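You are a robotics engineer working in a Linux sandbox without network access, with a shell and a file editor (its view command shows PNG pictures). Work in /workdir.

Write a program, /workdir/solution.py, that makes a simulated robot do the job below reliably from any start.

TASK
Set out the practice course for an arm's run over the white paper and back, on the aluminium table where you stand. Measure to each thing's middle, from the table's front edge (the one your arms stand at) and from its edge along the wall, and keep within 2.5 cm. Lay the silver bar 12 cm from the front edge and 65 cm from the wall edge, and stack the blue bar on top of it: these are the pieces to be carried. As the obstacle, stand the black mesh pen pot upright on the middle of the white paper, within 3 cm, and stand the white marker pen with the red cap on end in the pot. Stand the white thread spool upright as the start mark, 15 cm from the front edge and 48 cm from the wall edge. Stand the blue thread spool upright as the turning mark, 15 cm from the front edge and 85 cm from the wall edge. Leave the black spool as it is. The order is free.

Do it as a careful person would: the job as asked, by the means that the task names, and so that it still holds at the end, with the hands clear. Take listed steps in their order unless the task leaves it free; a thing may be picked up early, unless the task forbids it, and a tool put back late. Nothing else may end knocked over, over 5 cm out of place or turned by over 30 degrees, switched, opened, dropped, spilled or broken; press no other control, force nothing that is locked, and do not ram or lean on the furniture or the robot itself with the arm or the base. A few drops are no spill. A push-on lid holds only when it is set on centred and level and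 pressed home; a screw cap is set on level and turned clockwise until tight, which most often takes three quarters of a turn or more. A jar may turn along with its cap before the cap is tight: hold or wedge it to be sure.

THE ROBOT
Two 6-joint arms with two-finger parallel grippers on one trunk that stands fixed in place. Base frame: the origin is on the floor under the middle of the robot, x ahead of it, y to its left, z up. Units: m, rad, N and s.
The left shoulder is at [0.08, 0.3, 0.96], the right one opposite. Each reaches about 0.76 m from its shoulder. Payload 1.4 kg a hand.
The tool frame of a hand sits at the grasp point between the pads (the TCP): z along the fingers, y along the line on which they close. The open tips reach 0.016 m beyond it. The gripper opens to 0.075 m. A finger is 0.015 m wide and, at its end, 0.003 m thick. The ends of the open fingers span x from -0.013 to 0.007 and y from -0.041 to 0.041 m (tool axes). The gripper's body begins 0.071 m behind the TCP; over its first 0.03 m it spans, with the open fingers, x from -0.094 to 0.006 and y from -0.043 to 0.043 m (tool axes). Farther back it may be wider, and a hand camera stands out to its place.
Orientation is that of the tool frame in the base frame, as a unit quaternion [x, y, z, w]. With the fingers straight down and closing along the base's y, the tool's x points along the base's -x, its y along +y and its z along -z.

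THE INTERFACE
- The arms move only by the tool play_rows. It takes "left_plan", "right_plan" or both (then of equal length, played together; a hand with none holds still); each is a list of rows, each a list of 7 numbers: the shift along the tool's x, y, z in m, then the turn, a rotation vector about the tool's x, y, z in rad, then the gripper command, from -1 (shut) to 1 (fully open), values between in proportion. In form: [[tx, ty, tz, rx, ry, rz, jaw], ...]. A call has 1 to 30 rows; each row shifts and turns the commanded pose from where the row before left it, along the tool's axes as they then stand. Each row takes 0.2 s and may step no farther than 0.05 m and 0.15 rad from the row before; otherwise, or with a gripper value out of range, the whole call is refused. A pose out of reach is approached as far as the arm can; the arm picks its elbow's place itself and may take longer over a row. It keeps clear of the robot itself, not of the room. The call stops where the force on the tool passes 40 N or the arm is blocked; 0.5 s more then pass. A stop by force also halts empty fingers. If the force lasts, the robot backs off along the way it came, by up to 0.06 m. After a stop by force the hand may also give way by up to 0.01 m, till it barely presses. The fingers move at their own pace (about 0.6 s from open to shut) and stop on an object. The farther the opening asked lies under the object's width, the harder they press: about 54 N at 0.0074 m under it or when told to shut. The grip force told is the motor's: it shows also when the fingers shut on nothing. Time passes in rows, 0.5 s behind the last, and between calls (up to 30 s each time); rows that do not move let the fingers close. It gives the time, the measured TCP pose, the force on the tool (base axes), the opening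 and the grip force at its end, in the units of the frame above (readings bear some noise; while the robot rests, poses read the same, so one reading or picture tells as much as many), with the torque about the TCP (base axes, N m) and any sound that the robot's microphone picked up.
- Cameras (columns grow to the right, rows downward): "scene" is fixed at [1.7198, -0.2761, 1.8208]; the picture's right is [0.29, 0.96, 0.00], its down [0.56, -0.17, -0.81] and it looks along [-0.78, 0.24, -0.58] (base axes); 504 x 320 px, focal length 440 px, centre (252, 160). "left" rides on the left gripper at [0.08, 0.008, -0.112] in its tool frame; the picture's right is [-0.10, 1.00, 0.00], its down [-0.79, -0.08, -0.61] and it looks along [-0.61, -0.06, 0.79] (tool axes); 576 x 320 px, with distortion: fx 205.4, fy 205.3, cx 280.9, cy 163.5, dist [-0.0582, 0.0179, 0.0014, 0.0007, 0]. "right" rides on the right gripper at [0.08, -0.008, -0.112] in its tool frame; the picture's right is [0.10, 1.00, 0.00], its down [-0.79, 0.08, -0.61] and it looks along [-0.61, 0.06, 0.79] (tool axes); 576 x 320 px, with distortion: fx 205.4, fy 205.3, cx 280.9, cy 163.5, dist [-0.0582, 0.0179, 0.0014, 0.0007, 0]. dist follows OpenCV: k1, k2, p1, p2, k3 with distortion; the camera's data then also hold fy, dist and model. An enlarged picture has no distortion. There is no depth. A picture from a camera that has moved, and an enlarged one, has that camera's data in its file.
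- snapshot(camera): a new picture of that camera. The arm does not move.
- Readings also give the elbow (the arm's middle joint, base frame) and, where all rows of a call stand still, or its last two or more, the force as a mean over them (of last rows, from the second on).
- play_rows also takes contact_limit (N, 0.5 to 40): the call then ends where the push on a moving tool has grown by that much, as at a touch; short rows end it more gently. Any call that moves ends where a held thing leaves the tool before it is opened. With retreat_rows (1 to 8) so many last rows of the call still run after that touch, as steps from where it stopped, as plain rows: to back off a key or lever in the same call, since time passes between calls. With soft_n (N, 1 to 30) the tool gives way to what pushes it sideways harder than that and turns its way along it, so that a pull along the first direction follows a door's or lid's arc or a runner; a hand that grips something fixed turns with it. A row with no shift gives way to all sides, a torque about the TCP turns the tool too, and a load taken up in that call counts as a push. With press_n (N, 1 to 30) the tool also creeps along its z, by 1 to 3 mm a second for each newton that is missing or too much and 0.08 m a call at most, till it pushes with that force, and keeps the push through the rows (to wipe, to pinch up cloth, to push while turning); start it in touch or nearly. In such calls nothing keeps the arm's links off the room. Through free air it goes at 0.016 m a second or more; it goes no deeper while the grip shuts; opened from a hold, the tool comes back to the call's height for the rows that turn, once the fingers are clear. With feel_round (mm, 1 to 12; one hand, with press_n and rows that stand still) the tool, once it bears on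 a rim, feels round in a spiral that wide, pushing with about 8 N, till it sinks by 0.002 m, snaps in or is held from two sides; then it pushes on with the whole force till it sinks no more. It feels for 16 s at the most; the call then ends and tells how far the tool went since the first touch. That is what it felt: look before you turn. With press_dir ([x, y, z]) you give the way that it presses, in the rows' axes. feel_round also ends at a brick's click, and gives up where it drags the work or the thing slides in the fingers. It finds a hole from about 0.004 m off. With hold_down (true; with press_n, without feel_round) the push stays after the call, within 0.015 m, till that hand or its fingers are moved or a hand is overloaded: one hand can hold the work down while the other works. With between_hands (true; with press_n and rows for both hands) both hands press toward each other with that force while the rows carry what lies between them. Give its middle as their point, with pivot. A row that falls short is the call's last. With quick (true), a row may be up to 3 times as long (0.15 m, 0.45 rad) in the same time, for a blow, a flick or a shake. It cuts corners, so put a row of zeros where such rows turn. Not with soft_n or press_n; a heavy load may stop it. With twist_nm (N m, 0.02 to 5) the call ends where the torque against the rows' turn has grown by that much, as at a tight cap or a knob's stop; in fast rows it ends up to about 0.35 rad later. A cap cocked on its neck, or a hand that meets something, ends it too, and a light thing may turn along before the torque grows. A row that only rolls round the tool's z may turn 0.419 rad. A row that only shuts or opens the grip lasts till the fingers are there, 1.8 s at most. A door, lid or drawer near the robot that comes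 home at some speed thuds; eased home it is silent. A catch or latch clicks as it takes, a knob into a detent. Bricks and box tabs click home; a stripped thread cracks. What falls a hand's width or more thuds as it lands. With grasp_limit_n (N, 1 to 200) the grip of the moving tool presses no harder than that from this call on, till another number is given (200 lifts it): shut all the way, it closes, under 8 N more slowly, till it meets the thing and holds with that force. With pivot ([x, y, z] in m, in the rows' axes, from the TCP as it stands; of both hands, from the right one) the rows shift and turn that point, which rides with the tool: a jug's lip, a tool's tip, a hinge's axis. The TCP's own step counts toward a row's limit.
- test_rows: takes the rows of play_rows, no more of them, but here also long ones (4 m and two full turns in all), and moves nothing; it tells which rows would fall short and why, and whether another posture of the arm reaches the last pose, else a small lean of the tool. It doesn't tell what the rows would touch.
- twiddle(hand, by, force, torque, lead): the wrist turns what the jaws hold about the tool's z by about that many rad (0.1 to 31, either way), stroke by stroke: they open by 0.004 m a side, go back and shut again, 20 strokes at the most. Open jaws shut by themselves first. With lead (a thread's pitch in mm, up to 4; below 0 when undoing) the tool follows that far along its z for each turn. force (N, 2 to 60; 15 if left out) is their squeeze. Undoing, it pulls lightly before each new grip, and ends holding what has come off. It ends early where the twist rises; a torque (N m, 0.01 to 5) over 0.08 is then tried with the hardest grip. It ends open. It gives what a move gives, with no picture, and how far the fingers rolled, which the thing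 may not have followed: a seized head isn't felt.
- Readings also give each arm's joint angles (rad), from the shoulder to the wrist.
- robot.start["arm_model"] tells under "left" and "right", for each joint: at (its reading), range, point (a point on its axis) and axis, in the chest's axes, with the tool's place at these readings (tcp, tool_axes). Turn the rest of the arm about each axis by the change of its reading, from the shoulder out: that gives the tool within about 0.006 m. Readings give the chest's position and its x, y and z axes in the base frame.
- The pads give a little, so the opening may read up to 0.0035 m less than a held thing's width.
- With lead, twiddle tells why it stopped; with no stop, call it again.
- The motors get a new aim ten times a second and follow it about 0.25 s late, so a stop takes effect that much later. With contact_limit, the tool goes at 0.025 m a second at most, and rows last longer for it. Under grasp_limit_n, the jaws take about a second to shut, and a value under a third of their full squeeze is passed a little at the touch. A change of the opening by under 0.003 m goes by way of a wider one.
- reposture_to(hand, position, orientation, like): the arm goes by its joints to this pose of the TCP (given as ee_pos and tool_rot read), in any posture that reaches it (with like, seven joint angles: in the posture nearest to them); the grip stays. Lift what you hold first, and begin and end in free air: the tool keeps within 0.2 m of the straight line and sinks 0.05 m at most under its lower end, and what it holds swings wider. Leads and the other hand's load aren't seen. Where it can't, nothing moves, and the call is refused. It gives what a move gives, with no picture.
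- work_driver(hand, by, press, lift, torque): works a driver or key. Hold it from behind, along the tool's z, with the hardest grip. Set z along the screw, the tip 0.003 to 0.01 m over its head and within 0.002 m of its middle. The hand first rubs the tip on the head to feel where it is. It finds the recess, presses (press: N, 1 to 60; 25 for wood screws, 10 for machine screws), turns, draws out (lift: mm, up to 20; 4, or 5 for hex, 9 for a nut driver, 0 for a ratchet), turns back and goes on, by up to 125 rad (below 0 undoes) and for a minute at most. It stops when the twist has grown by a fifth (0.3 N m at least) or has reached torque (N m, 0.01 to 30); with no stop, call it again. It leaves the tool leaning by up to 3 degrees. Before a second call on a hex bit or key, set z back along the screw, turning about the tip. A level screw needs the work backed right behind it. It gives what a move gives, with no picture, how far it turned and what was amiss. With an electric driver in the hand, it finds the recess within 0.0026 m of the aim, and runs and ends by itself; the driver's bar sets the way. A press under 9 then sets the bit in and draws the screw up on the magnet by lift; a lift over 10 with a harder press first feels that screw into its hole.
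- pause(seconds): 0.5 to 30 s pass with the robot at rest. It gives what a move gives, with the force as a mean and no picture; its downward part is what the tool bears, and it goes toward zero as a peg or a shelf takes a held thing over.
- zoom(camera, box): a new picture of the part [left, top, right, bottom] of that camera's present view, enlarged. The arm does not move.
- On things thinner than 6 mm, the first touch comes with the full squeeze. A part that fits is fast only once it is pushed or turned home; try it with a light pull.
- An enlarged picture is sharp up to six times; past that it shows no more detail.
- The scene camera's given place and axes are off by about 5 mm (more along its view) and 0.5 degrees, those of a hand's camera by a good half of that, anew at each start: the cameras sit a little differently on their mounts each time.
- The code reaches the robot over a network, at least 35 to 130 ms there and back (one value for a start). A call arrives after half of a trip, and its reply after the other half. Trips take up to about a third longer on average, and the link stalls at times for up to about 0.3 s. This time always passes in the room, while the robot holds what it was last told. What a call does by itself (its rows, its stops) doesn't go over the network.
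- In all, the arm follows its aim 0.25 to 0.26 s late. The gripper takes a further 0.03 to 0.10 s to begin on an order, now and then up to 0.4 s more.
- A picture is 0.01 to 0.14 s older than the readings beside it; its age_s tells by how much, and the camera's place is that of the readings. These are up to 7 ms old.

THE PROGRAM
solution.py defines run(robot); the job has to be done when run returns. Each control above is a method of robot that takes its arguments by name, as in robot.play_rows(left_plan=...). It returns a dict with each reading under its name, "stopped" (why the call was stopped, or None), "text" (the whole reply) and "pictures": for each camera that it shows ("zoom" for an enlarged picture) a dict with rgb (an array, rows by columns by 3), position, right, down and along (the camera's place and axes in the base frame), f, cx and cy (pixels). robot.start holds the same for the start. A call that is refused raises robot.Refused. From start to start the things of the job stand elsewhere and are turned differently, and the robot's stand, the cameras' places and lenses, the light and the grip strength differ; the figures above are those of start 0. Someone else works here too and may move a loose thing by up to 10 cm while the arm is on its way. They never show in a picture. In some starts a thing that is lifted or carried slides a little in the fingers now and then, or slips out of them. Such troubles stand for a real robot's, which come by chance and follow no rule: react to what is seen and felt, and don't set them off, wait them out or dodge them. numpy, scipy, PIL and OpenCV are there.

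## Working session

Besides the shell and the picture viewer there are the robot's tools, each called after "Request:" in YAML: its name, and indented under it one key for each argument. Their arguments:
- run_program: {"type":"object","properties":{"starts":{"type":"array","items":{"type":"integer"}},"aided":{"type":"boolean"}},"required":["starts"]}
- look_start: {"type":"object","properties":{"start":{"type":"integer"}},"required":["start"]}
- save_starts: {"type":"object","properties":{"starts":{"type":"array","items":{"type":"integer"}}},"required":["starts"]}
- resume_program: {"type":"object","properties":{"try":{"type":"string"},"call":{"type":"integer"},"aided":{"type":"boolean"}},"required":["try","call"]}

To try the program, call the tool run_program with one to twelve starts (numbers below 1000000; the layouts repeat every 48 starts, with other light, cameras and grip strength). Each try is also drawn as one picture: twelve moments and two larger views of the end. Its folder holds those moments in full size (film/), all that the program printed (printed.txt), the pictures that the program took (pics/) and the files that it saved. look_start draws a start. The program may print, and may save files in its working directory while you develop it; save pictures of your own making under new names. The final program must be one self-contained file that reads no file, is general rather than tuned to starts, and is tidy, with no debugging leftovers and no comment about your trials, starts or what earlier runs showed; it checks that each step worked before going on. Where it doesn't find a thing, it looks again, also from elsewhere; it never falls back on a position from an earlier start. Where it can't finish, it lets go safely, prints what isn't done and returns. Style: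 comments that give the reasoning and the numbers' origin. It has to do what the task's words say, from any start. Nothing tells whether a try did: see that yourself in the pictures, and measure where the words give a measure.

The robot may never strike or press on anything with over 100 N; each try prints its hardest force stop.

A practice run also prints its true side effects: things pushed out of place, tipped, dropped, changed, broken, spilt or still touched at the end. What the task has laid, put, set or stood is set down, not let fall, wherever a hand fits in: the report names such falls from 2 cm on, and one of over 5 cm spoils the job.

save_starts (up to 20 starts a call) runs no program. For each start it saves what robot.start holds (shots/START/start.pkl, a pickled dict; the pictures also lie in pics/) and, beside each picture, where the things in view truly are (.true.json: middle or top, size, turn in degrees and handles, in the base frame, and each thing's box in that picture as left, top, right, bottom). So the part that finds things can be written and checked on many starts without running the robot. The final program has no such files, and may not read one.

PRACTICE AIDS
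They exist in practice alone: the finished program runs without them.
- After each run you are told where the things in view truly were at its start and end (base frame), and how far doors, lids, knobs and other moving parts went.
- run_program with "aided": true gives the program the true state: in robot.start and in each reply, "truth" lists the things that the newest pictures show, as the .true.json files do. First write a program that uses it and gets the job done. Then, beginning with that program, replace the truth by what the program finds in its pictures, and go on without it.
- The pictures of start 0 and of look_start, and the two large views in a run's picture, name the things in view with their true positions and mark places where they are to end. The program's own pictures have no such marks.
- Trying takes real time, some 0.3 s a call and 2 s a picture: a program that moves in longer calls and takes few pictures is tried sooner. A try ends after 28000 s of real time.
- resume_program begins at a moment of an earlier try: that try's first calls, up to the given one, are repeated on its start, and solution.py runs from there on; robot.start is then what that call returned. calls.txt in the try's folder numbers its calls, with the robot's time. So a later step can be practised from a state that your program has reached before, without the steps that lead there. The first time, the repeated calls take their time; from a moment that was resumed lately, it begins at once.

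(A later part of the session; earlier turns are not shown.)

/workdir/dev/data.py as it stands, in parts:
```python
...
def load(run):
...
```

```bash
cd /workdir && cat dev/sub.py dev/story.py dev/t19.py dev/t18.py dev/t8.py; ls runs | tail -30
```

```text
def sub(p,*pairs):
    p='/workdir/'+p; s=open(p).read()
    for a,b in pairs:
        assert s.count(a)==1,(p,s.count(a),a)
        s=s.replace(a,b)
    open(p,'w').write(s)
def cut(p,a,b,new):
    p='/workdir/'+p; s=open(p).read(); i=s.index(a); j=s.index(b,i) if b else len(s); open(p,'w').write(s[:i]+new+s[j:])
import sys,re
for run in sys.argv[1:]:
    print('==',run); last=set()
    for l in open(f'/workdir/runs/{run}/dbg.txt'):
        l=l.rstrip()
        if ' MAP ' in l:
            items=re.findall(r'[a-z ]+\(.*?\)',l.split('s ',1)[1]); key=lambda s:(s.split('(')[0].strip(),)+tuple(round(float(x)*50) for x in re.findall(r'-?\d\.\d+',s))
            new=[i.strip() for i in items if key(i) not in last]; last={key(i) for i in items}
            print(l.split()[0],'MAP',l.split()[2],' '.join(new),'MISSING %d'%(8-len(items)) if 'MISSING' in l else '')
        elif 'LOWERED' in l: print('    low',l.split()[-1],end='; ')
        elif not l.startswith('  #'): print(l[:150])
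"""planner at a logged state"""
exec(open('/workdir/dev/rl.py').read())
import time
MODEL=pickle.load(open('/workdir/shots/0/start.pkl','rb'))['arm_model']
def state(run,n):
    d=[x for x in views(run) if x[0]>n][0][2]
    arms=[Arm(s,MODEL[s]) for s in('left','right')]
    for a in arms: a.offsets,a.shift,a.mount=d['arms'][a.side]
    return Planner(arms,Table(*d['table']),things(d))
if __name__=='__main__':
    P=state('012_start2',432); t=P.things['marker']; print([ (a.offsets/DEG,a.shift) for a in P.arms])
    for ign in ([],['white spool'],['blue bar','silver bar'],['white spool','blue bar','silver bar']):
        o=P.others('marker',*ign); ms=list(P.moves(t,P.goals('marker'),o)); print(ign,len(ms),[(np.degrees(m.grasp[3:]).round(),np.degrees(m.place[3:]).round()) for m in ms[:2]],P.routed(iter(ms),o) is not None)
    print(P.goals('marker')[0].centre,P.things['paper'].centre)
"""t18 run thingname view... : crops round a thing with the map drawn"""
exec(open('/workdir/dev/rl.py').read())
run=sys.argv[1]; ims=[]; V=views(run)
for i,(n,name,d,tr) in enumerate(V):
    if name[1:].split('_')[0] in [a.zfill(3) for a in sys.argv[3:]]:
        v=mkview(run,name,d); T=things(d); print(name,sys.argv[2],tr.get(sys.argv[2],{}).get('centre'),tr.get(sys.argv[2],{}).get('yaw'),T[sys.argv[2]].centre if sys.argv[2] in T else None)
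        im=draw(v,T.values(),None,2,(np.array(tr[sys.argv[2]]['centre']) if sys.argv[2] in tr else T[sys.argv[2]].centre,200)) if 'scene' in name else draw(v,T.values(),None,2,None,False)[:,200:1000]
        ims.append(cv2.resize(im,(int(im.shape[1]*400/im.shape[0]),400),interpolation=cv2.INTER_AREA))
cv2.imwrite('/tmp/x.png',np.hstack(ims))
from data import *
import json,os
def truth(i):
    T={}
    for f in glob.glob(f'../shots/{i}/pics/*.true.json'):
        d=json.load(open(f)); d=d if isinstance(d,list) else d.get('things',d)
        for k,v in things_of(d).items(): T.setdefault(k,v)
    return T
def sim(T,arms,verbose=True):
    T=dict(T); table=T.pop('table'); T.setdefault('black spool',resting('black spool',table.point(.285,.249),0,0.)); out=[]
    P=Planner(arms,table,T)
    for k in range(12):
        t0=time.time(); m=P.next_move(ORDER)
        if m is None: break
        t=m.target
        if t.name=='marker' and not t.lying: t=replace(t,lean=.3)
        T[t.name]=t
        out.append(f"{m.arm.side[0].upper()}:{t.name.split()[0][:2]}{t.name.split()[-1][0]}{'' if P.done(t.name) else '*(%.2f,%.2f)'%tuple(table.measure(t.centre)[:2])} t{np.degrees(m.grasp[4]):.0f}"+(f"/{np.degrees(m.place[4]):.0f}" if abs(m.place[4]-m.grasp[4])>.01 else '')+(f" sk{np.degrees(wrap(m.grasp[3]-m.thing.yaw,np.pi)):.0f}" if m.thing.lying and abs(wrap(m.grasp[3]-m.thing.yaw,np.pi))>.01 else '')+f" w{len(m.way)}"+(f" h{100*(m.way[:,2].max()-m.grasp[2]):.0f}" if m.way[:,2].max()-m.grasp[2]>.035 else '')+(f" {time.time()-t0:.0f}s" if time.time()-t0>3 else ''))
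    return [n for n in ORDER if not P.done(n)],out
if __name__=='__main__':
    st=pickle.load(open('../shots/0/start.pkl','rb')); arms=[Arm(s,st['arm_model'][s]) for s in('left','right')]
    for i in map(int,sys.argv[1:]):
        T=truth(i); miss=[n for n in list(SHAPES)+['table'] if n not in T and n!='black spool']
        if miss: print(i,'missing',miss); continue
        if os.environ.get('FAR'):
            d=np.array([.362,.644,.85])-T['table'].corner; T={n:(replace(t,corner=t.corner+d) if n=='table' else t.shifted([d[0],d[1],0])) for n,t in T.items()}
        left,out=sim(T,arms); print(i,T['table'].corner[:2],'LEFT',left,' | '.join(out),flush=True)
007_start6
007_start7
007_start9
008_start5
009_start5
010_start0
010_start1
010_start10
010_start11
010_start12
010_start2
010_start3
010_start4
010_start6
010_start7
010_start8
010_start9
011_start0
012_start0
012_start11
012_start13
012_start15
012_start16
012_start17
012_start18
012_start19
012_start2
012_start20
012_start7
012_start8
```

```bash
cd /workdir && python3 dev/story.py 012_start17 012_start18 012_start7 012_start19; cat dev/rl.py dev/cmd.py
```

```text
== 012_start17
#33 MAP 16s paper(0.358,0.648) black s(0.289,0.254) blue sp(0.150,1.011) blue ba(0.299,0.454,60) marker(0.129,0.634,41) white s(0.105,0.836) pot(0.276,0.947) silver (0.356,0.660,-178) 
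#33 MOVE 0s left marker(0.129,0.634,41) -> marker(0.150,0.570,-22) tilt 20/20 way 1 h3
    low -3.1; #85 MAP 0s blue sp(0.149,1.010) marker(0.152,0.572,-23) 
#85 MOVE 0s left silver (0.357,0.660,-178) -> silver (0.120,0.650,0) tilt 55/55 way 1 h3
    low 1.7; #132 MAP 0s blue sp(0.150,1.010) silver (0.128,0.653,-180) 
#132 MOVE 0s left blue ba(0.300,0.454,60) -> blue ba(0.128,0.653,-180,top) tilt 55/55 way 2 h6
Looking again: no longer where it was: blue bar
#151 MAP 0s blue sp(0.149,1.010) 
#151 MOVE 0s left blue ba(0.300,0.454,60) -> blue ba(0.128,0.653,-180,top) tilt 55/55 way 2 h6
Looking again: the left arm stays 0.012 m off its aim
#188 MAP 0s  
#188 MOVE 0s left blue ba(0.297,0.453,62) -> blue ba(0.090,0.480,0) tilt 40/40 way 1 h3
    low -1.7; #235 MAP 0s blue ba(0.097,0.482,0) 
#235 MOVE 0s left blue ba(0.097,0.482,0) -> blue ba(0.128,0.653,-180,top) tilt 15/15 way 2 h6
    low -0.3; #282 MAP 0s blue ba(0.123,0.655,2,top) 
#282 MOVE 0s left white s(0.103,0.837) -> white s(0.150,0.480) tilt 30/30 way 4 h8
    low 17.7; #332 MAP 0s white s(0.152,0.484) 
#332 MOVE 2s right pot(0.276,0.947) -> pot(0.120,0.750) tilt 35/35 way 1 h3
    low -4.0; #378 MAP 0s blue sp(0.149,1.011) pot(0.117,0.748) 
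#378 MOVE 0s left pot(0.117,0.748) -> pot(0.355,0.649) tilt 60/60 way 2 h3
    low -2.1; #429 MAP 0s blue sp(0.149,1.010) pot(0.362,0.651) 
#429 MOVE 0s right blue sp(0.149,1.010) -> blue sp(0.150,0.850) tilt 20/20 way 1 h3
    low 0.3; #473 MAP 0s blue sp(0.149,0.849) 
#473 MOVE 0s left marker(0.151,0.572,-23) -> marker(0.362,0.651,lean0) tilt 15/95 way 3 h23
    low -3.2; #533 MAP 1s marker(0.387,0.660,-20,lean11) 
The course is set out.
== 012_start18
#32 MAP 16s paper(0.359,0.640) black s(0.289,0.247) blue sp(0.142,1.078) blue ba(0.312,0.368,63) marker(0.136,0.581,97) white s(0.103,0.866) pot(0.371,0.901) silver (0.354,0.649,-178) 
#32 MOVE 1s left marker(0.136,0.581,97) -> marker(0.150,0.570,-22) tilt 5/5 way 1 h3
    low -2.2; #79 MAP 0s marker(0.151,0.573,-22) 
#79 MOVE 0s left silver (0.354,0.649,-178) -> silver (0.120,0.650,0) tilt 45/45 way 1 h3
    low 2.3; #123 MAP 0s silver (0.122,0.651,179) 
#123 MOVE 0s left blue ba(0.312,0.370,63) -> blue ba(0.122,0.651,179,top) tilt 50/50 way 2 h5
    low 0.7; #171 MAP 0s blue ba(0.128,0.654,-2,top) 
#171 MOVE 0s left white s(0.102,0.867) -> white s(0.150,0.480) tilt 30/30 way 4 h5
    low -7.4; #223 MAP 0s white s(0.151,0.483) 
#223 MOVE 2s right pot(0.371,0.901) -> pot(0.180,0.750) tilt 50/50 way 1 h3
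    low -1.4; #271 MAP 0s pot(0.175,0.754) 
#271 MOVE 1s left pot(0.175,0.754) -> pot(0.358,0.641) tilt 50/50 way 1 h3
    low 2.9; #315 MAP 0s pot(0.360,0.646) 
#315 MOVE 0s right blue sp(0.143,1.078) -> blue sp(0.150,0.850) tilt 15/15 way 1 h3
    low -3.7; #359 MAP 0s blue sp(0.151,0.849) 
#359 MOVE 0s left marker(0.152,0.573,-22) -> marker(0.360,0.646,lean0) tilt 15/95 way 3 h23
Looking again: the fingers closed to 0.000 m on the marker
#387 MAP 1s marker(0.174,0.601,156) 
#387 MOVE 1s left marker(0.174,0.601,156) -> marker(0.090,0.780,67) tilt 30/30 way 4 h8
Looking again: no longer where it was: marker
#406 MAP 0s  
#406 MOVE 1s left marker(0.174,0.601,156) -> marker(0.090,0.780,67) tilt 25/25 way 4 h8
    low 3.8; Looking again: no longer where it was: blue bar
#463 MAP 2s blue ba(0.134,0.680,4) silver (0.115,0.641,-177) 
#463 MOVE 1s left blue ba(0.134,0.680,4) -> blue ba(0.090,0.780,22) tilt 35/35 way 3 h5
    low -0.9; Looking again: no longer where it was: marker, silver bar
#514 MAP 3s blue ba(0.137,0.648,140) marker(0.120,0.501,-67) silver (0.132,0.579,138) 
#514 MOVE 1s right blue ba(0.137,0.648,140) -> blue ba(0.090,0.780,45) tilt 35/35 way 1 h3
    low 1.7; Looking again: no longer where it was: silver bar
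#565 MAP 4s marker(0.179,0.558,136) silver (0.382,0.306,-179) 
#565 MOVE 111s left marker(0.179,0.558,136) -> marker(0.060,0.780,90) tilt 15/15 way 2 h5
Looking again: the left arm stays 0.013 m off its aim
#597 MAP 2s  
#597 MOVE 102s left marker(0.178,0.560,134) -> marker(0.060,0.780,90) tilt 10/10 way 2 h5
Looking again: the left arm stays 0.014 m off its aim
#629 MAP 2s  
#629 MOVE 102s left marker(0.178,0.559,134) -> marker(0.060,0.780,90) tilt 20/20 way 2 h5
Looking again: the left arm stays 0.014 m off its aim
#659 MAP 2s  
#659 MOVE 104s left marker(0.179,0.559,135) -> marker(0.060,0.780,90) tilt 15/15 way 2 h5
Looking again: the left arm stays 0.013 m off its aim
#693 MAP 3s  
#693 MOVE 101s left marker(0.179,0.559,134) -> marker(0.060,0.780,90) tilt 10/10 way 2 h5
Looking again: the left arm stays 0.016 m off its aim
#725 MAP 2s  
Not in place: silver bar, blue bar, marker
== 012_start7
#32 MAP 13s paper(0.359,0.644) black s(0.288,0.250) blue sp(0.165,1.071) blue ba(0.320,0.464,-24) marker(0.187,0.422,146) white s(0.108,0.840) pot(0.258,0.858) silver (0.368,0.636,-178) 
#32 MOVE 0s left silver (0.368,0.636,-178) -> silver (0.120,0.650,-0) tilt 50/50 way 1 h3
    low 3.2; #77 MAP 1s silver (0.117,0.649,179) 
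#77 MOVE 0s left blue ba(0.320,0.463,-24) -> blue ba(0.117,0.649,179,top) tilt 35/35 way 4 h5
    low 0.5; #125 MAP 0s blue ba(0.115,0.651,1,top) 
#125 MOVE 0s left white s(0.108,0.841) -> white s(0.150,0.480) tilt 30/30 way 2 h3
    low -6.0; #174 MAP 0s white s(0.143,0.481) 
#174 MOVE 0s left pot(0.258,0.858) -> pot(0.356,0.645) tilt 55/55 way 1 h3
    low -1.5; #224 MAP 0s pot(0.358,0.645) 
#224 MOVE 0s right blue sp(0.164,1.071) -> blue sp(0.150,0.850) tilt 15/15 way 1 h3
    low -2.5; #271 MAP 0s blue sp(0.150,0.849) 
#271 MOVE 1s left marker(0.188,0.423,146) -> marker(0.150,0.360,-45) tilt 10/10 way 2 h3
    low 0.4; Looking again: no longer where it was: white spool
#323 MAP 1s white s(0.065,0.434) 
#323 MOVE 0s left white s(0.065,0.434) -> white s(0.150,0.480) tilt 15/15 way 1 h3
    low -1.4; #366 MAP 0s white s(0.151,0.482) 
#366 MOVE 1s left marker(0.188,0.424,145) -> marker(0.150,0.360,135) tilt 50/50 way 1 h3
Looking again: no longer where it was: marker
#387 MAP 0s  
#387 MOVE 1s left marker(0.188,0.424,145) -> marker(0.150,0.360,135) tilt 50/50 way 1 h3
    low -3.1; #434 MAP 0s marker(0.153,0.365,135) 
#434 MOVE 0s left marker(0.153,0.365,135) -> marker(0.358,0.645,lean0) tilt -25/65 way 5 h23
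    low -0.7; #496 MAP 0s marker(0.361,0.647,-180,lean35) 
The course is set out.
== 012_start19
#33 MAP 14s paper(0.360,0.647) black s(0.291,0.254) blue sp(0.195,1.041) blue ba(0.294,0.430,36) marker(0.133,0.561,-159) white s(0.130,0.862) pot(0.340,0.859) silver (0.362,0.656,-178) 
#33 MOVE 0s left silver (0.362,0.656,-178) -> silver (0.120,0.650,0) tilt 50/50 way 1 h3
    low 0.5; #77 MAP 0s black s(0.290,0.252) silver (0.117,0.648,-179) 
#77 MOVE 0s left blue ba(0.294,0.431,36) -> blue ba(0.117,0.648,-179,top) tilt 35/35 way 3 h5
    low -2.1; #125 MAP 0s blue ba(0.117,0.647,-1,top) 
#125 MOVE 0s left white s(0.129,0.862) -> white s(0.150,0.480) tilt 30/30 way 3 h5
    low -1.6; #171 MAP 0s white s(0.143,0.480) 
#171 MOVE 0s left pot(0.340,0.859) -> pot(0.354,0.647) tilt 65/65 way 1 h3
    low 0.6; #220 MAP 0s pot(0.350,0.645) 
#220 MOVE 0s right blue sp(0.195,1.041) -> blue sp(0.150,0.850) tilt 20/20 way 1 h3
    low 0.5; #265 MAP 0s blue sp(0.149,0.849) 
#265 MOVE 30s left blue ba(0.117,0.647,-1,top) -> blue ba(0.180,0.720,0) tilt 25/25 way 2 h3
    low -2.6; #312 MAP 0s blue ba(0.182,0.719,-0) 
#312 MOVE 1s right marker(0.133,0.561,-159) -> marker(0.060,0.780,-90) tilt 50/50 way 3 h5
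Looking again: the marker slipped out
#344 MAP 1s marker(0.109,0.582,-154) 
#344 MOVE 0s left blue ba(0.182,0.719,-1) -> blue ba(0.117,0.648,-180,top) tilt 25/25 way 2 h5
    low -4.7; #392 MAP 0s blue ba(0.116,0.646,-1,top) 
#392 MOVE 29s left blue ba(0.116,0.646,-1,top) -> blue ba(0.180,0.720,0) tilt 25/25 way 2 h3
Looking again: the left arm was stopped: stopped in row 1 (left hand): the held thing left the tool; the commanded pose is now the measured one
#422 MAP 1s blue ba(0.170,0.681,-0) 
#422 MOVE 1s right marker(0.109,0.582,-154) -> marker(0.060,0.780,-90) tilt 50/50 way 3 h5
    low -1.7; #472 MAP 0s marker(0.058,0.779,-90) 
#472 MOVE 0s left blue ba(0.170,0.681,-0) -> blue ba(0.117,0.647,-180,top) tilt 20/20 way 1 h5
    low -2.9; #517 MAP 0s blue ba(0.117,0.647,-0,top) 
#517 MOVE 0s left marker(0.058,0.779,-90) -> marker(0.350,0.645,lean0) tilt 15/95 way 3 h23
    low -3.3; #585 MAP 3s marker(0.369,0.651,-20,lean23) 
The course is set out.
"""load logged views of a run"""
import pickle,glob,sys,numpy as np,cv2
for f in sorted(glob.glob('/workdir/src/p*.py')): exec(open(f).read())
np.set_printoptions(precision=3,suppress=True,linewidth=200)
TN={'raw aluminium bar':'silver bar','finished anodised bar':'blue bar','pen pot':'pot','marker pen':'marker','sheet of paper':'paper','thread spool':'black spool'}
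def tname(t):
    if t['name']=='part-used thread spool': return 'white spool' if sorted(t['size'])[0]>0.05 else 'blue spool'
    return TN.get(t['name'])
def views(run):
    L=pickle.load(open(f'/workdir/runs/{run}/log.pkl','rb')); out=[]; tr={}
    for x in L:
        if x[1] in('zoom','snapshot'):
            for t in x[3].get('truth',[]):
                if tname(t): tr[tname(t)]=t
                elif 'table top' in t['name']: tr['table']=t
        if x[1]=='view': out.append((x[0],x[2],x[3],dict(tr)))
    return out
def mkview(run,name,d):
    rgb=cv2.imread(f'/workdir/runs/{run}/{name}.jpg')[...,::-1]
    v=View(dict(rgb=rgb,right=d['axes'][:,0],down=d['axes'][:,1],along=d['axes'][:,2],position=d['place'],f=d['focal'][0],fy=d['focal'][1],cx=d['middle'][0],cy=d['middle'][1],dist=d['distortion']))
    v.given=d['given']; v.blind=np.unpackbits(d['blind'])[:rgb.shape[0]*rgb.shape[1]].reshape(rgb.shape[:2]).copy()
    return v
def things(d): return {k:Thing(*t) for k,t in d['things'].items()}
def draw(v,ths,table=None,scale=1,crop=None,blind=True):
    im=v.rgb[...,::-1].clip(0,255).astype(np.uint8).copy()
    if blind: im[v.blind>0]=(im[v.blind>0]*0.7+[40,0,40]).astype(np.uint8)
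    im=cv2.resize(im,None,fx=scale,fy=scale,interpolation=cv2.INTER_CUBIC)
    dot=lambda p,c:[cv2.circle(im,tuple(np.round((q+.5)*scale-.5).astype(int).tolist()),0 if scale<2 else 1,c,-1) for q in p if abs(q).max()<5000]
    for t in ths:
        for cue,c,n in t.parts():
            if v.in_front(c): dot(v.traced(c,n)[1],(0,255,0))
    if table:
        for pts in (table.point(0,np.arange(0,1.2,.02)),table.point(np.arange(0,.5,.02),0)):
            dot(v.pixels(pts[(pts-v.place)@v.axes[:,2]>.03]),(0,0,255))
    if crop is not None:
        c,r=crop; p=((v.pixels(c)+.5)*scale).astype(int); im=im[max(0,p[1]-r):p[1]+r,max(0,p[0]-r):p[0]+r]
    return im
import pickle,sys,numpy as np
from scipy.spatial.transform import Rotation as R
np.set_printoptions(precision=1,suppress=True,linewidth=200)
L=pickle.load(open(sys.argv[1]+'/log.pkl','rb'))
a,b=int(sys.argv[2]),int(sys.argv[3])
cmd={}
for n,tool,k,o,_ in L:
    if tool!='play_rows': continue
    for s in ('left','right'):
        if s+'_plan' not in k: continue
        p,q=np.array(o[s+'_ee_pos']),R.from_quat(o[s+'_tool_rot'])
        if s not in cmd: cmd[s]=[p.copy(),q]; continue
        d0=cmd[s][0].copy()
        for r in k[s+'_plan']:
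            cmd[s][0]=cmd[s][0]+cmd[s][1].apply(r[:3]); cmd[s][1]=cmd[s][1]*R.from_rotvec(r[3:6])
        if a<=n<=b: print(n,s[0],len(k[s+'_plan']),'t%.1f'%o['time'],'dcmd',1000*(cmd[s][0]-d0),'meas-cmd',1000*(p-cmd[s][0]),np.degrees((cmd[s][1].inv()*q).as_rotvec()),'F',np.array(o[s+'_ft_force']),o['stopped'] or '')
```

```bash
cd /workdir && awk '/#12[0-9] |#13[0-9] |#14[0-9] |#15[0-9] |#16[0-9] |#17[0-9] /' runs/012_start17/dbg.txt | cut -c1-200
```

```text
  #120 l go [0.478 0.096 0.895] y0 t57 err(ahead,side,up)[ -3.    1.4 -17.4] [-0.1 -1.5] F[ 2.   0.  -3.8] w24.3 g50  
  #120 LOWERED 1.7
  #121 PEEK lowered off(ahead,side,up) [ 2.3 -2.2 -1.8] {'yaw': -90.0, 'tilt': 0, 'foot_top_z': [0.85, 0.876]}
  #122 l fingers 0.075 -> w74.9 grip 0.1 z0.8784 F[ 0.3  0.3 -2.7]
  #123 l go [0.475 0.097 0.906] y0 t55 err(ahead,side,up)[-0.6  0.8  0.4] [ 0.2 -0.1] F[ 0.3  0.6 -3. ] w74.9 g0  
  #124 l go [0.44  0.097 0.945] y0 t55 err(ahead,side,up)[ 4.4 -2.8  5.4] [-0.2  0.9] F[ 4.4 -2.2 -0.2] w74.9 g0  
  #125 l go [0.438 0.118 1.035] y-3 t56 err(ahead,side,up)[-2.3  0.  -5.5] [ 0.3 -0.5] F[ 0.6 -2.  -2. ] w74.9 g0  
  #126 l go [0.168 0.468 1.03 ] y57 t15 err(ahead,side,up)[1.4 0.7 3. ] [-0.   0.2] F[-0.1 -4.1 -4.5] w74.9 g0  
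#132 MAP 0s paper(0.355,0.649) blue sp(0.150,1.010) blue ba(0.300,0.454,60) marker(0.152,0.572,-23) white s(0.103,0.837) pot(0.276,0.947) silver (0.128,0.653,-180) black s(0.285,0.253) 
#132 MOVE 0s left blue ba(0.300,0.454,60) -> blue ba(0.128,0.653,-180,top) tilt 55/55 way 2 h6
  #133 l go [0.573 0.317 1.033] y59 t55 err(ahead,side,up)[-0.6  1.6  3.6] [-0.2 -0.2] F[-6.7  2.6 -3.4] w74.9 g0  
  #134 l go [0.66  0.29  0.942] y60 t55 err(ahead,side,up)[ 3.2 -2.   6.5] [-0.1  0.2] F[-10.5   3.1  -1.6] w74.9 g0  
  #142 l go [0.631 0.292 1.033] y50 t55 err(ahead,side,up)[ -0.7   2.5 -19.1] [ 0.8 -0.9] F[12.5 -4.4  3.7] w74.9 g0  
  #143 l go [0.631 0.292 1.033] y50 t55 err(ahead,side,up)[-1.  -3.5 15.2] [-0.3  0.9] F[-1.6  0.1  1. ] w74.9 g0  
  #144 l go [0.631 0.292 1.033] y50 t55 err(ahead,side,up)[-0.5 -0.1 -5.9] [-0.3 -0.4] F[ 4.7 -2.4  2.3] w74.9 g0  
  #145 l go [0.168 0.468 1.03 ] y57 t15 err(ahead,side,up)[0.3 0.9 0. ] [0.  0.5] F[ 1.  -0.4 -0.6] w74.9 g0  
#151 MAP 0s paper(0.355,0.649) blue sp(0.149,1.010) blue ba(0.300,0.454,60) marker(0.152,0.572,-23) white s(0.103,0.837) pot(0.276,0.947) silver (0.128,0.653,-180) black s(0.285,0.253) 
#151 MOVE 0s left blue ba(0.300,0.454,60) -> blue ba(0.128,0.653,-180,top) tilt 55/55 way 2 h6
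  #152 l go [0.573 0.317 1.032] y59 t55 err(ahead,side,up)[0.2 0.6 3.4] [-0.2 -0.6] F[-6.3  3.3 -2.5] w74.9 g0  
  #153 l go [0.66  0.29  0.942] y60 t55 err(ahead,side,up)[ 2.  -3.3  9.9] [-0.   0.5] F[-7.6  2.4 -1.3] w74.9 g0  
  #154 l go [0.66  0.29  0.942] y60 t55 err(ahead,side,up)[  0.7   5.  -15. ] [0.6 0.1] F[ 4.6 -1.4 -0.2] w74.9 g0  
  #155 l go [0.66  0.29  0.942] y60 t55 err(ahead,side,up)[-0.5 -0.1 -8.1] [-0.1 -0.5] F[-4.3  1.7 -2.3] w74.9 g0  
  #156 l go [0.66  0.29  0.942] y60 t55 err(ahead,side,up)[-0.4 -0.6  1. ] [-0.1 -0.3] F[10.4 -2.6  0.6] w74.9 g0  
  #163 aim corr [0. 0. 0.] 0.0
  #164 l go [0.67  0.308 0.902] y60 t55 err(ahead,side,up)[-2.6 -2.  -0.2] [0.1 0. ] F[12.7 -3.4  0.6] w74.9 g0  
  #165 l go [0.677 0.319 0.875] y60 t55 err(ahead,side,up)[-1.   0.4  3.9] [-0.1  0.3] F[ 8.1 -3.   0.2] w74.9 g0  
  #166 l go [0.677 0.319 0.875] y60 t55 err(ahead,side,up)[ 1.3 -3.5 15.3] [-0.1  0.7] F[ 3.7 -1.9  0.8] w74.9 g0  
  #167 l go [0.677 0.319 0.875] y60 t55 err(ahead,side,up)[ -0.4   3.  -11.4] [-0.1 -0.4] F[10.  -3.6  0.7] w74.8 g0  
  #168 l go [0.677 0.319 0.875] y60 t55 err(ahead,side,up)[ 1.5 -2.3 11.5] [-0.   0.1] F[-11.5   1.7  -1.5] w74.9 g0  
  #169 PEEK lowered off(ahead,side,up) [ -3.    5.6 -11.9] {'yaw': -30.0, 'tilt': 0, 'foot_top_z': [0.85, 0.875]}
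  #170 l fingers 0.075 -> w74.9 grip 0.1 z0.8870 F[-9.1  2.2  0. ]
  #171 l go [0.68  0.32  0.915] y60 t55 err(ahead,side,up)[-1.3  2.8 -8.1] [-0.2 -0.4] F[-11.2   2.6  -2.4] w74.9 g0  
  #172 l go [0.68  0.32  0.915] y60 t55 err(ahead,side,up)[-1.2  2.5 -6.6] [ 0.  -0.5] F[-26.1   5.1  -6.3] w74.9 g0  
  #173 l go [0.68  0.32  0.915] y60 t55 err(ahead,side,up)[ -3.9   7.9 -25.5] [ 0.  -1.5] F[ 4.9 -1.6 -1.6] w74.9 g0 stopped in row 1 (left hand): the force on the tool passed its limit a 
  #174 l go [0.704 0.319 0.965] y42 t54 err(ahead,side,up)[ 1.2 -3.8 37.9] [0.4 3.4] F[ 0.3 -0.8  1. ] w74.9 g0  
  #175 l go [0.704 0.319 0.965] y42 t54 err(ahead,side,up)[ -3.9   3.8 -27.7] [-0.5 -2.3] F[14.5 -2.8 -0.3] w74.9 g0  
  #176 l go [0.704 0.319 0.965] y42 t54 err(ahead,side,up)[ 3.  -2.1 27.3] [-0.3  2.3] F[-12.4   1.2  -3.3] w74.9 g0  
  #177 l go [0.704 0.319 0.965] y42 t54 err(ahead,side,up)[ -2.1   6.3 -27.7] [ 0.2 -2.3] F[-8.4  1.4 -2.5] w74.9 g0  
  #178 l go [0.686 0.312 0.971] y42 t51 err(ahead,side,up)[ 4.5 -1.4 17.1] [-0.4  1.7] F[ 7.9 -0.4  3. ] w74.9 g0  
  #179 l go [0.655 0.311 1.068] y34 t53 err(ahead,side,up)[ -1.7  -4.4 -14.9] [ 0.6 -1.3] F[-3.7  0.4 -3.8] w74.9 g0  
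```

```bash
cd /workdir && cat > /tmp/a.py <<'E'
import pickle,sys,numpy as np
np.set_printoptions(precision=3,suppress=True,linewidth=200)
L=pickle.load(open('runs/012_start17/log.pkl','rb'))
for n,tool,k,o,_ in L:
    if tool!='view' and 132<=n<=179: print(n,tool,len(k.get('left_plan',[])),o.get('time'),o.get('left_ee_pos'),o.get('left_joint angles'),o.get('left_ft_force'))
print([ (x[1],list(x[3].keys())) for x in L if x[0] in (135,141)])
E
python3 /tmp/a.py; python3 dev/cmd.py runs/012_start17 132 179
```

```text
132 zoom 0 None None None None
133 play_rows 17 164.3 [0.5632, 0.3132, 1.0482] [0.175, 0.524, 0.0, 1.089, 0.955, 2.419, 0.979] [-6.7, 2.6, -3.4]
134 play_rows 6 166.1 [0.6547, 0.2878, 0.9604] [0.194, 1.086, 0.0, 0.452, 1.058, 2.44, 1.025] [-10.5, 3.1, -1.6]
135 zoom 0 None None None None
136 zoom 0 None None None None
137 zoom 0 None None None None
138 zoom 0 None None None None
139 zoom 0 None None None None
140 zoom 0 None None None None
141 snapshot 0 None None None None
142 play_rows 5 168.6 [0.6194, 0.2892, 1.0269] [0.195, 0.78, 0.0, 0.761, 0.962, 2.377, 0.805] [12.5, -4.4, 3.7]
143 play_rows 2 169.7 [0.6225, 0.2853, 1.0631] [0.195, 0.714, 0.0, 0.766, 0.913, 2.351, 0.796] [-1.6, 0.1, 1.0]
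144 play_rows 2 170.7 [0.6212, 0.2878, 1.0412] [0.192, 0.744, 0.0, 0.784, 0.923, 2.356, 0.789] [4.7, -2.4, 2.3]
145 play_rows 19 175.0 [0.1535, 0.4835, 1.037] [-1.112, -0.387, 0.0, 1.906, 1.262, 1.527, -0.11] [1.0, -0.4, -0.6]
146 zoom 0 None None None None
147 zoom 0 None None None None
148 zoom 0 None None None None
149 zoom 0 None None None None
150 zoom 0 None None None None
151 zoom 0 None None None None
152 play_rows 17 180.1 [0.5644, 0.3132, 1.0475] [0.173, 0.531, 0.0, 1.077, 0.962, 2.412, 0.981] [-6.3, 3.3, -2.5]
153 play_rows 6 181.8 [0.6551, 0.2861, 0.9639] [0.197, 1.082, 0.0, 0.447, 1.059, 2.443, 1.03] [-7.6, 2.4, -1.3]
154 play_rows 2 183.0 [0.648, 0.289, 0.9376] [0.199, 1.119, 0.0, 0.464, 1.084, 2.463, 1.037] [4.6, -1.4, -0.2]
155 play_rows 2 184.3 [0.6519, 0.2853, 0.9454] [0.199, 1.075, 0.0, 0.522, 1.028, 2.438, 1.033] [-4.3, 1.7, -2.3]
156 play_rows 2 185.5 [0.6519, 0.2852, 0.9545] [0.199, 1.089, 0.0, 0.459, 1.07, 2.438, 1.031] [10.4, -2.6, 0.6]
157 zoom 0 None None None None
158 zoom 0 None None None None
159 zoom 0 None None None None
160 zoom 0 None None None None
161 zoom 0 None None None None
162 zoom 0 None None None None
163 snapshot 0 None None None None
164 play_rows 4 187.7 [0.6642, 0.3008, 0.9143] [0.168, 1.077, 0.0, 0.654, 0.848, 2.429, 0.99] [12.7, -3.4, 0.6]
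165 play_rows 8 189.9 [0.6708, 0.3157, 0.8923] [0.141, 1.082, 0.0, 0.742, 0.721, 2.421, 0.942] [8.1, -3.0, 0.2]
166 play_rows 2 191.0 [0.6748, 0.3158, 0.9041] [0.14, 1.082, 0.0, 0.703, 0.737, 2.421, 0.942] [3.7, -1.9, 0.8]
167 play_rows 5 192.6 [0.6693, 0.3175, 0.8765] [0.138, 1.114, 0.0, 0.735, 0.724, 2.419, 0.941] [10.0, -3.6, 0.7]
168 play_rows 4 194.0 [0.674, 0.3167, 0.9002] [0.136, 1.094, 0.0, 0.688, 0.754, 2.412, 0.949] [-11.5, 1.7, -1.5]
169 snapshot 0 None None None None
170 play_rows 2 195.0 [0.674, 0.3167, 0.9003] [0.136, 1.093, 0.0, 0.688, 0.754, 2.412, 0.949] [-9.1, 2.2, 0.0]
171 play_rows 4 196.4 [0.6701, 0.3171, 0.9197] [0.138, 1.115, 0.0, 0.56, 0.881, 2.412, 0.946] [-11.2, 2.6, -2.4]
172 play_rows 2 197.4 [0.6699, 0.3171, 0.9208] [0.138, 1.169, 0.0, 0.447, 0.96, 2.419, 0.949] [-26.1, 5.1, -6.3]
173 play_rows 2 198.1 [0.6646, 0.3173, 0.901] [0.14, 1.189, 0.0, 0.469, 0.967, 2.419, 0.949] [4.9, -1.6, -1.6]
174 play_rows 5 200.0 [0.6967, 0.3155, 1.0208] [0.099, 0.972, 0.0, 0.531, 0.726, 2.206, 0.59] [0.3, -0.8, 1.0]
175 play_rows 3 201.2 [0.6908, 0.3174, 0.9531] [0.096, 1.052, 0.0, 0.567, 0.747, 2.194, 0.567] [14.5, -2.8, -0.3]
176 play_rows 3 202.4 [0.6974, 0.318, 1.0101] [0.093, 0.977, 0.0, 0.55, 0.716, 2.189, 0.578] [-12.4, 1.2, -3.3]
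177 play_rows 2 203.4 [0.6904, 0.3205, 0.953] [0.091, 1.066, 0.0, 0.539, 0.77, 2.197, 0.579] [-8.4, 1.4, -2.5]
178 play_rows 4 204.8 [0.6813, 0.3115, 1.0051] [0.101, 0.929, 0.0, 0.621, 0.761, 2.175, 0.607] [7.9, -0.4, 3.0]
179 play_rows 5 206.4 [0.6453, 0.3046, 1.0699] [0.108, 0.784, 0.0, 0.609, 0.901, 2.108, 0.487] [-3.7, 0.4, -3.8]
[('zoom', ['stopped', 'text', '2.49 times; it has an f, cx and cy of its own', 'truth']), ('snapshot', ['stopped', 'text', 'taken', 'truth']), ('view', ['place', 'axes', 'given', 'focal', 'middle', 'distortion', 'blind', 'things', 'table', 'arms'])]
133 l 17 t164.3 dcmd [ 410.5 -171.6   13.7] meas-cmd [-6.6 -1.1  5.8] [-0.1  0.8  0.4] F [-6.7  2.6 -3.4] 
134 l 6 t166.1 dcmd [ 89.9 -26.2 -93.7] meas-cmd [-5.  -0.2 11.7] [ 0.5  0.6 -0.3] F [-10.5   3.1  -1.6] 
142 l 5 t168.6 dcmd [-33.3  -0.8  86.9] meas-cmd [-7.   2.  -8.7] [-2.   1.5  1.9] F [12.5 -4.4  3.7] 
143 l 2 t169.7 dcmd [ 0.7 -0.7 20.4] meas-cmd [-4.6 -1.2  7.1] [-0.4  0.6  0. ] F [-1.6  0.1  1. ] 
144 l 2 t170.7 dcmd [ -1.2   3.1 -15.9] meas-cmd [-4.7 -1.8  1. ] [-0.6  1.   0.8] F [ 4.7 -2.4  2.3] 
145 l 19 t175.0 dcmd [-467.   194.5  -15.8] meas-cmd [-5.4 -0.5 12.7] [-1.1  0.4  0.5] F [ 1.  -0.4 -0.6] 
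152 l 17 t180.1 dcmd [ 411.2 -170.4   16.5] meas-cmd [-5.7 -0.4  6.7] [-0.1  0.9  0.5] F [-6.3  3.3 -2.5] 
153 l 6 t181.8 dcmd [ 88.9 -26.  -92.9] meas-cmd [-3.9 -1.5 16. ] [ 0.8  0.4 -0.7] F [-7.6  2.4 -1.3] 
154 l 2 t183.0 dcmd [ -3.5  -0.1 -10.3] meas-cmd [-7.5  1.5  0. ] [-1.3  0.4  1.3] F [ 4.6 -1.4 -0.2] 
155 l 2 t184.3 dcmd [ 3.2 -3.  16.1] meas-cmd [-6.8  0.7 -8.3] [-1.3  0.9  1.5] F [-4.3  1.7 -2.3] 
156 l 2 t185.5 dcmd [-0.5  0.6  8.1] meas-cmd [-6.3  0.  -7.3] [-1.3  1.1  1.5] F [10.4 -2.6  0.6] 
164 l 4 t187.7 dcmd [ 13.6  18.9 -39.5] meas-cmd [-7.6 -3.3 -8. ] [-1.2  1.1  1.2] F [12.7 -3.4  0.6] 
165 l 8 t189.9 dcmd [  8.5  15.6 -25.6] meas-cmd [-9.5 -4.  -4.3] [-0.9  0.8  1.1] F [ 8.1 -3.   0.2] 
166 l 2 t191.0 dcmd [ 1.   0.7 -3.9] meas-cmd [-6.5 -4.6 11.4] [-0.1  0.1  0.1] F [ 3.7 -1.9  0.8] 
167 l 5 t192.6 dcmd [ -3.1   0.6 -15.8] meas-cmd [-8.9 -3.5 -0.4] [-0.7  0.5  1.2] F [10.  -3.6  0.7] 
168 l 4 t194.0 dcmd [ 2.1 -1.  11.9] meas-cmd [-6.3 -3.3 11.4] [-0.1  0.3  0.4] F [-11.5   1.7  -1.5] 
170 l 2 t195.0 dcmd [0. 0. 0.] meas-cmd [-6.3 -3.3 11.5] [-0.2  0.4  0.4] F [-9.1  2.2  0. ] 
171 l 4 t196.4 dcmd [-1.8  0.1 27.5] meas-cmd [-8.4 -3.1  3.3] [-0.2  0.8  0.7] F [-11.2   2.6  -2.4] 
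172 l 2 t197.4 dcmd [ 2.3 -0.2  8.2] meas-cmd [-10.9  -2.8  -3.7] [-1.   1.3  1.7] F [-26.1   5.1  -6.3] 
173 l 2 t198.1 dcmd [ 2.3 -0.2  7.2] meas-cmd [-18.5  -2.4 -30.7] [-3.3  2.9  4.8] F [ 4.9 -1.6 -1.6] stopped in row 1 (left hand): the force on the tool passed its limit at 40 N (the readings are from after the stop); the commanded pose is now the measured one
174 l 5 t200.0 dcmd [21.1  0.8 83.6] meas-cmd [-7.5 -5.   5.5] [-0.8  1.1  0.4] F [ 0.3 -0.8  1. ] 
175 l 3 t201.2 dcmd [ -0.8   2.1 -39.1] meas-cmd [-12.6  -5.1 -23.1] [-2.1  3.5  2.9] F [14.5 -2.8 -0.3] 
176 l 3 t202.4 dcmd [ 1.7  0.2 28.9] meas-cmd [-7.6 -4.7  5.1] [-0.2  1.2  0.6] F [-12.4   1.2  -3.3] 
177 l 2 t203.4 dcmd [ -1.8  -0.5 -28.4] meas-cmd [-12.8  -1.7 -23.6] [-2.1  3.5  2.8] F [-8.4  1.4 -2.5] 
178 l 4 t204.8 dcmd [-15.4 -11.1  33. ] meas-cmd [-6.5  0.4 -4.5] [-0.7  1.9  1.4] F [ 7.9 -0.4  3. ] 
179 l 5 t206.4 dcmd [-41.1  -2.5  78.6] meas-cmd [ -1.4  -4.1 -18.3] [-1.4  3.4  1.4] F [-3.7  0.4 -3.8] 
```

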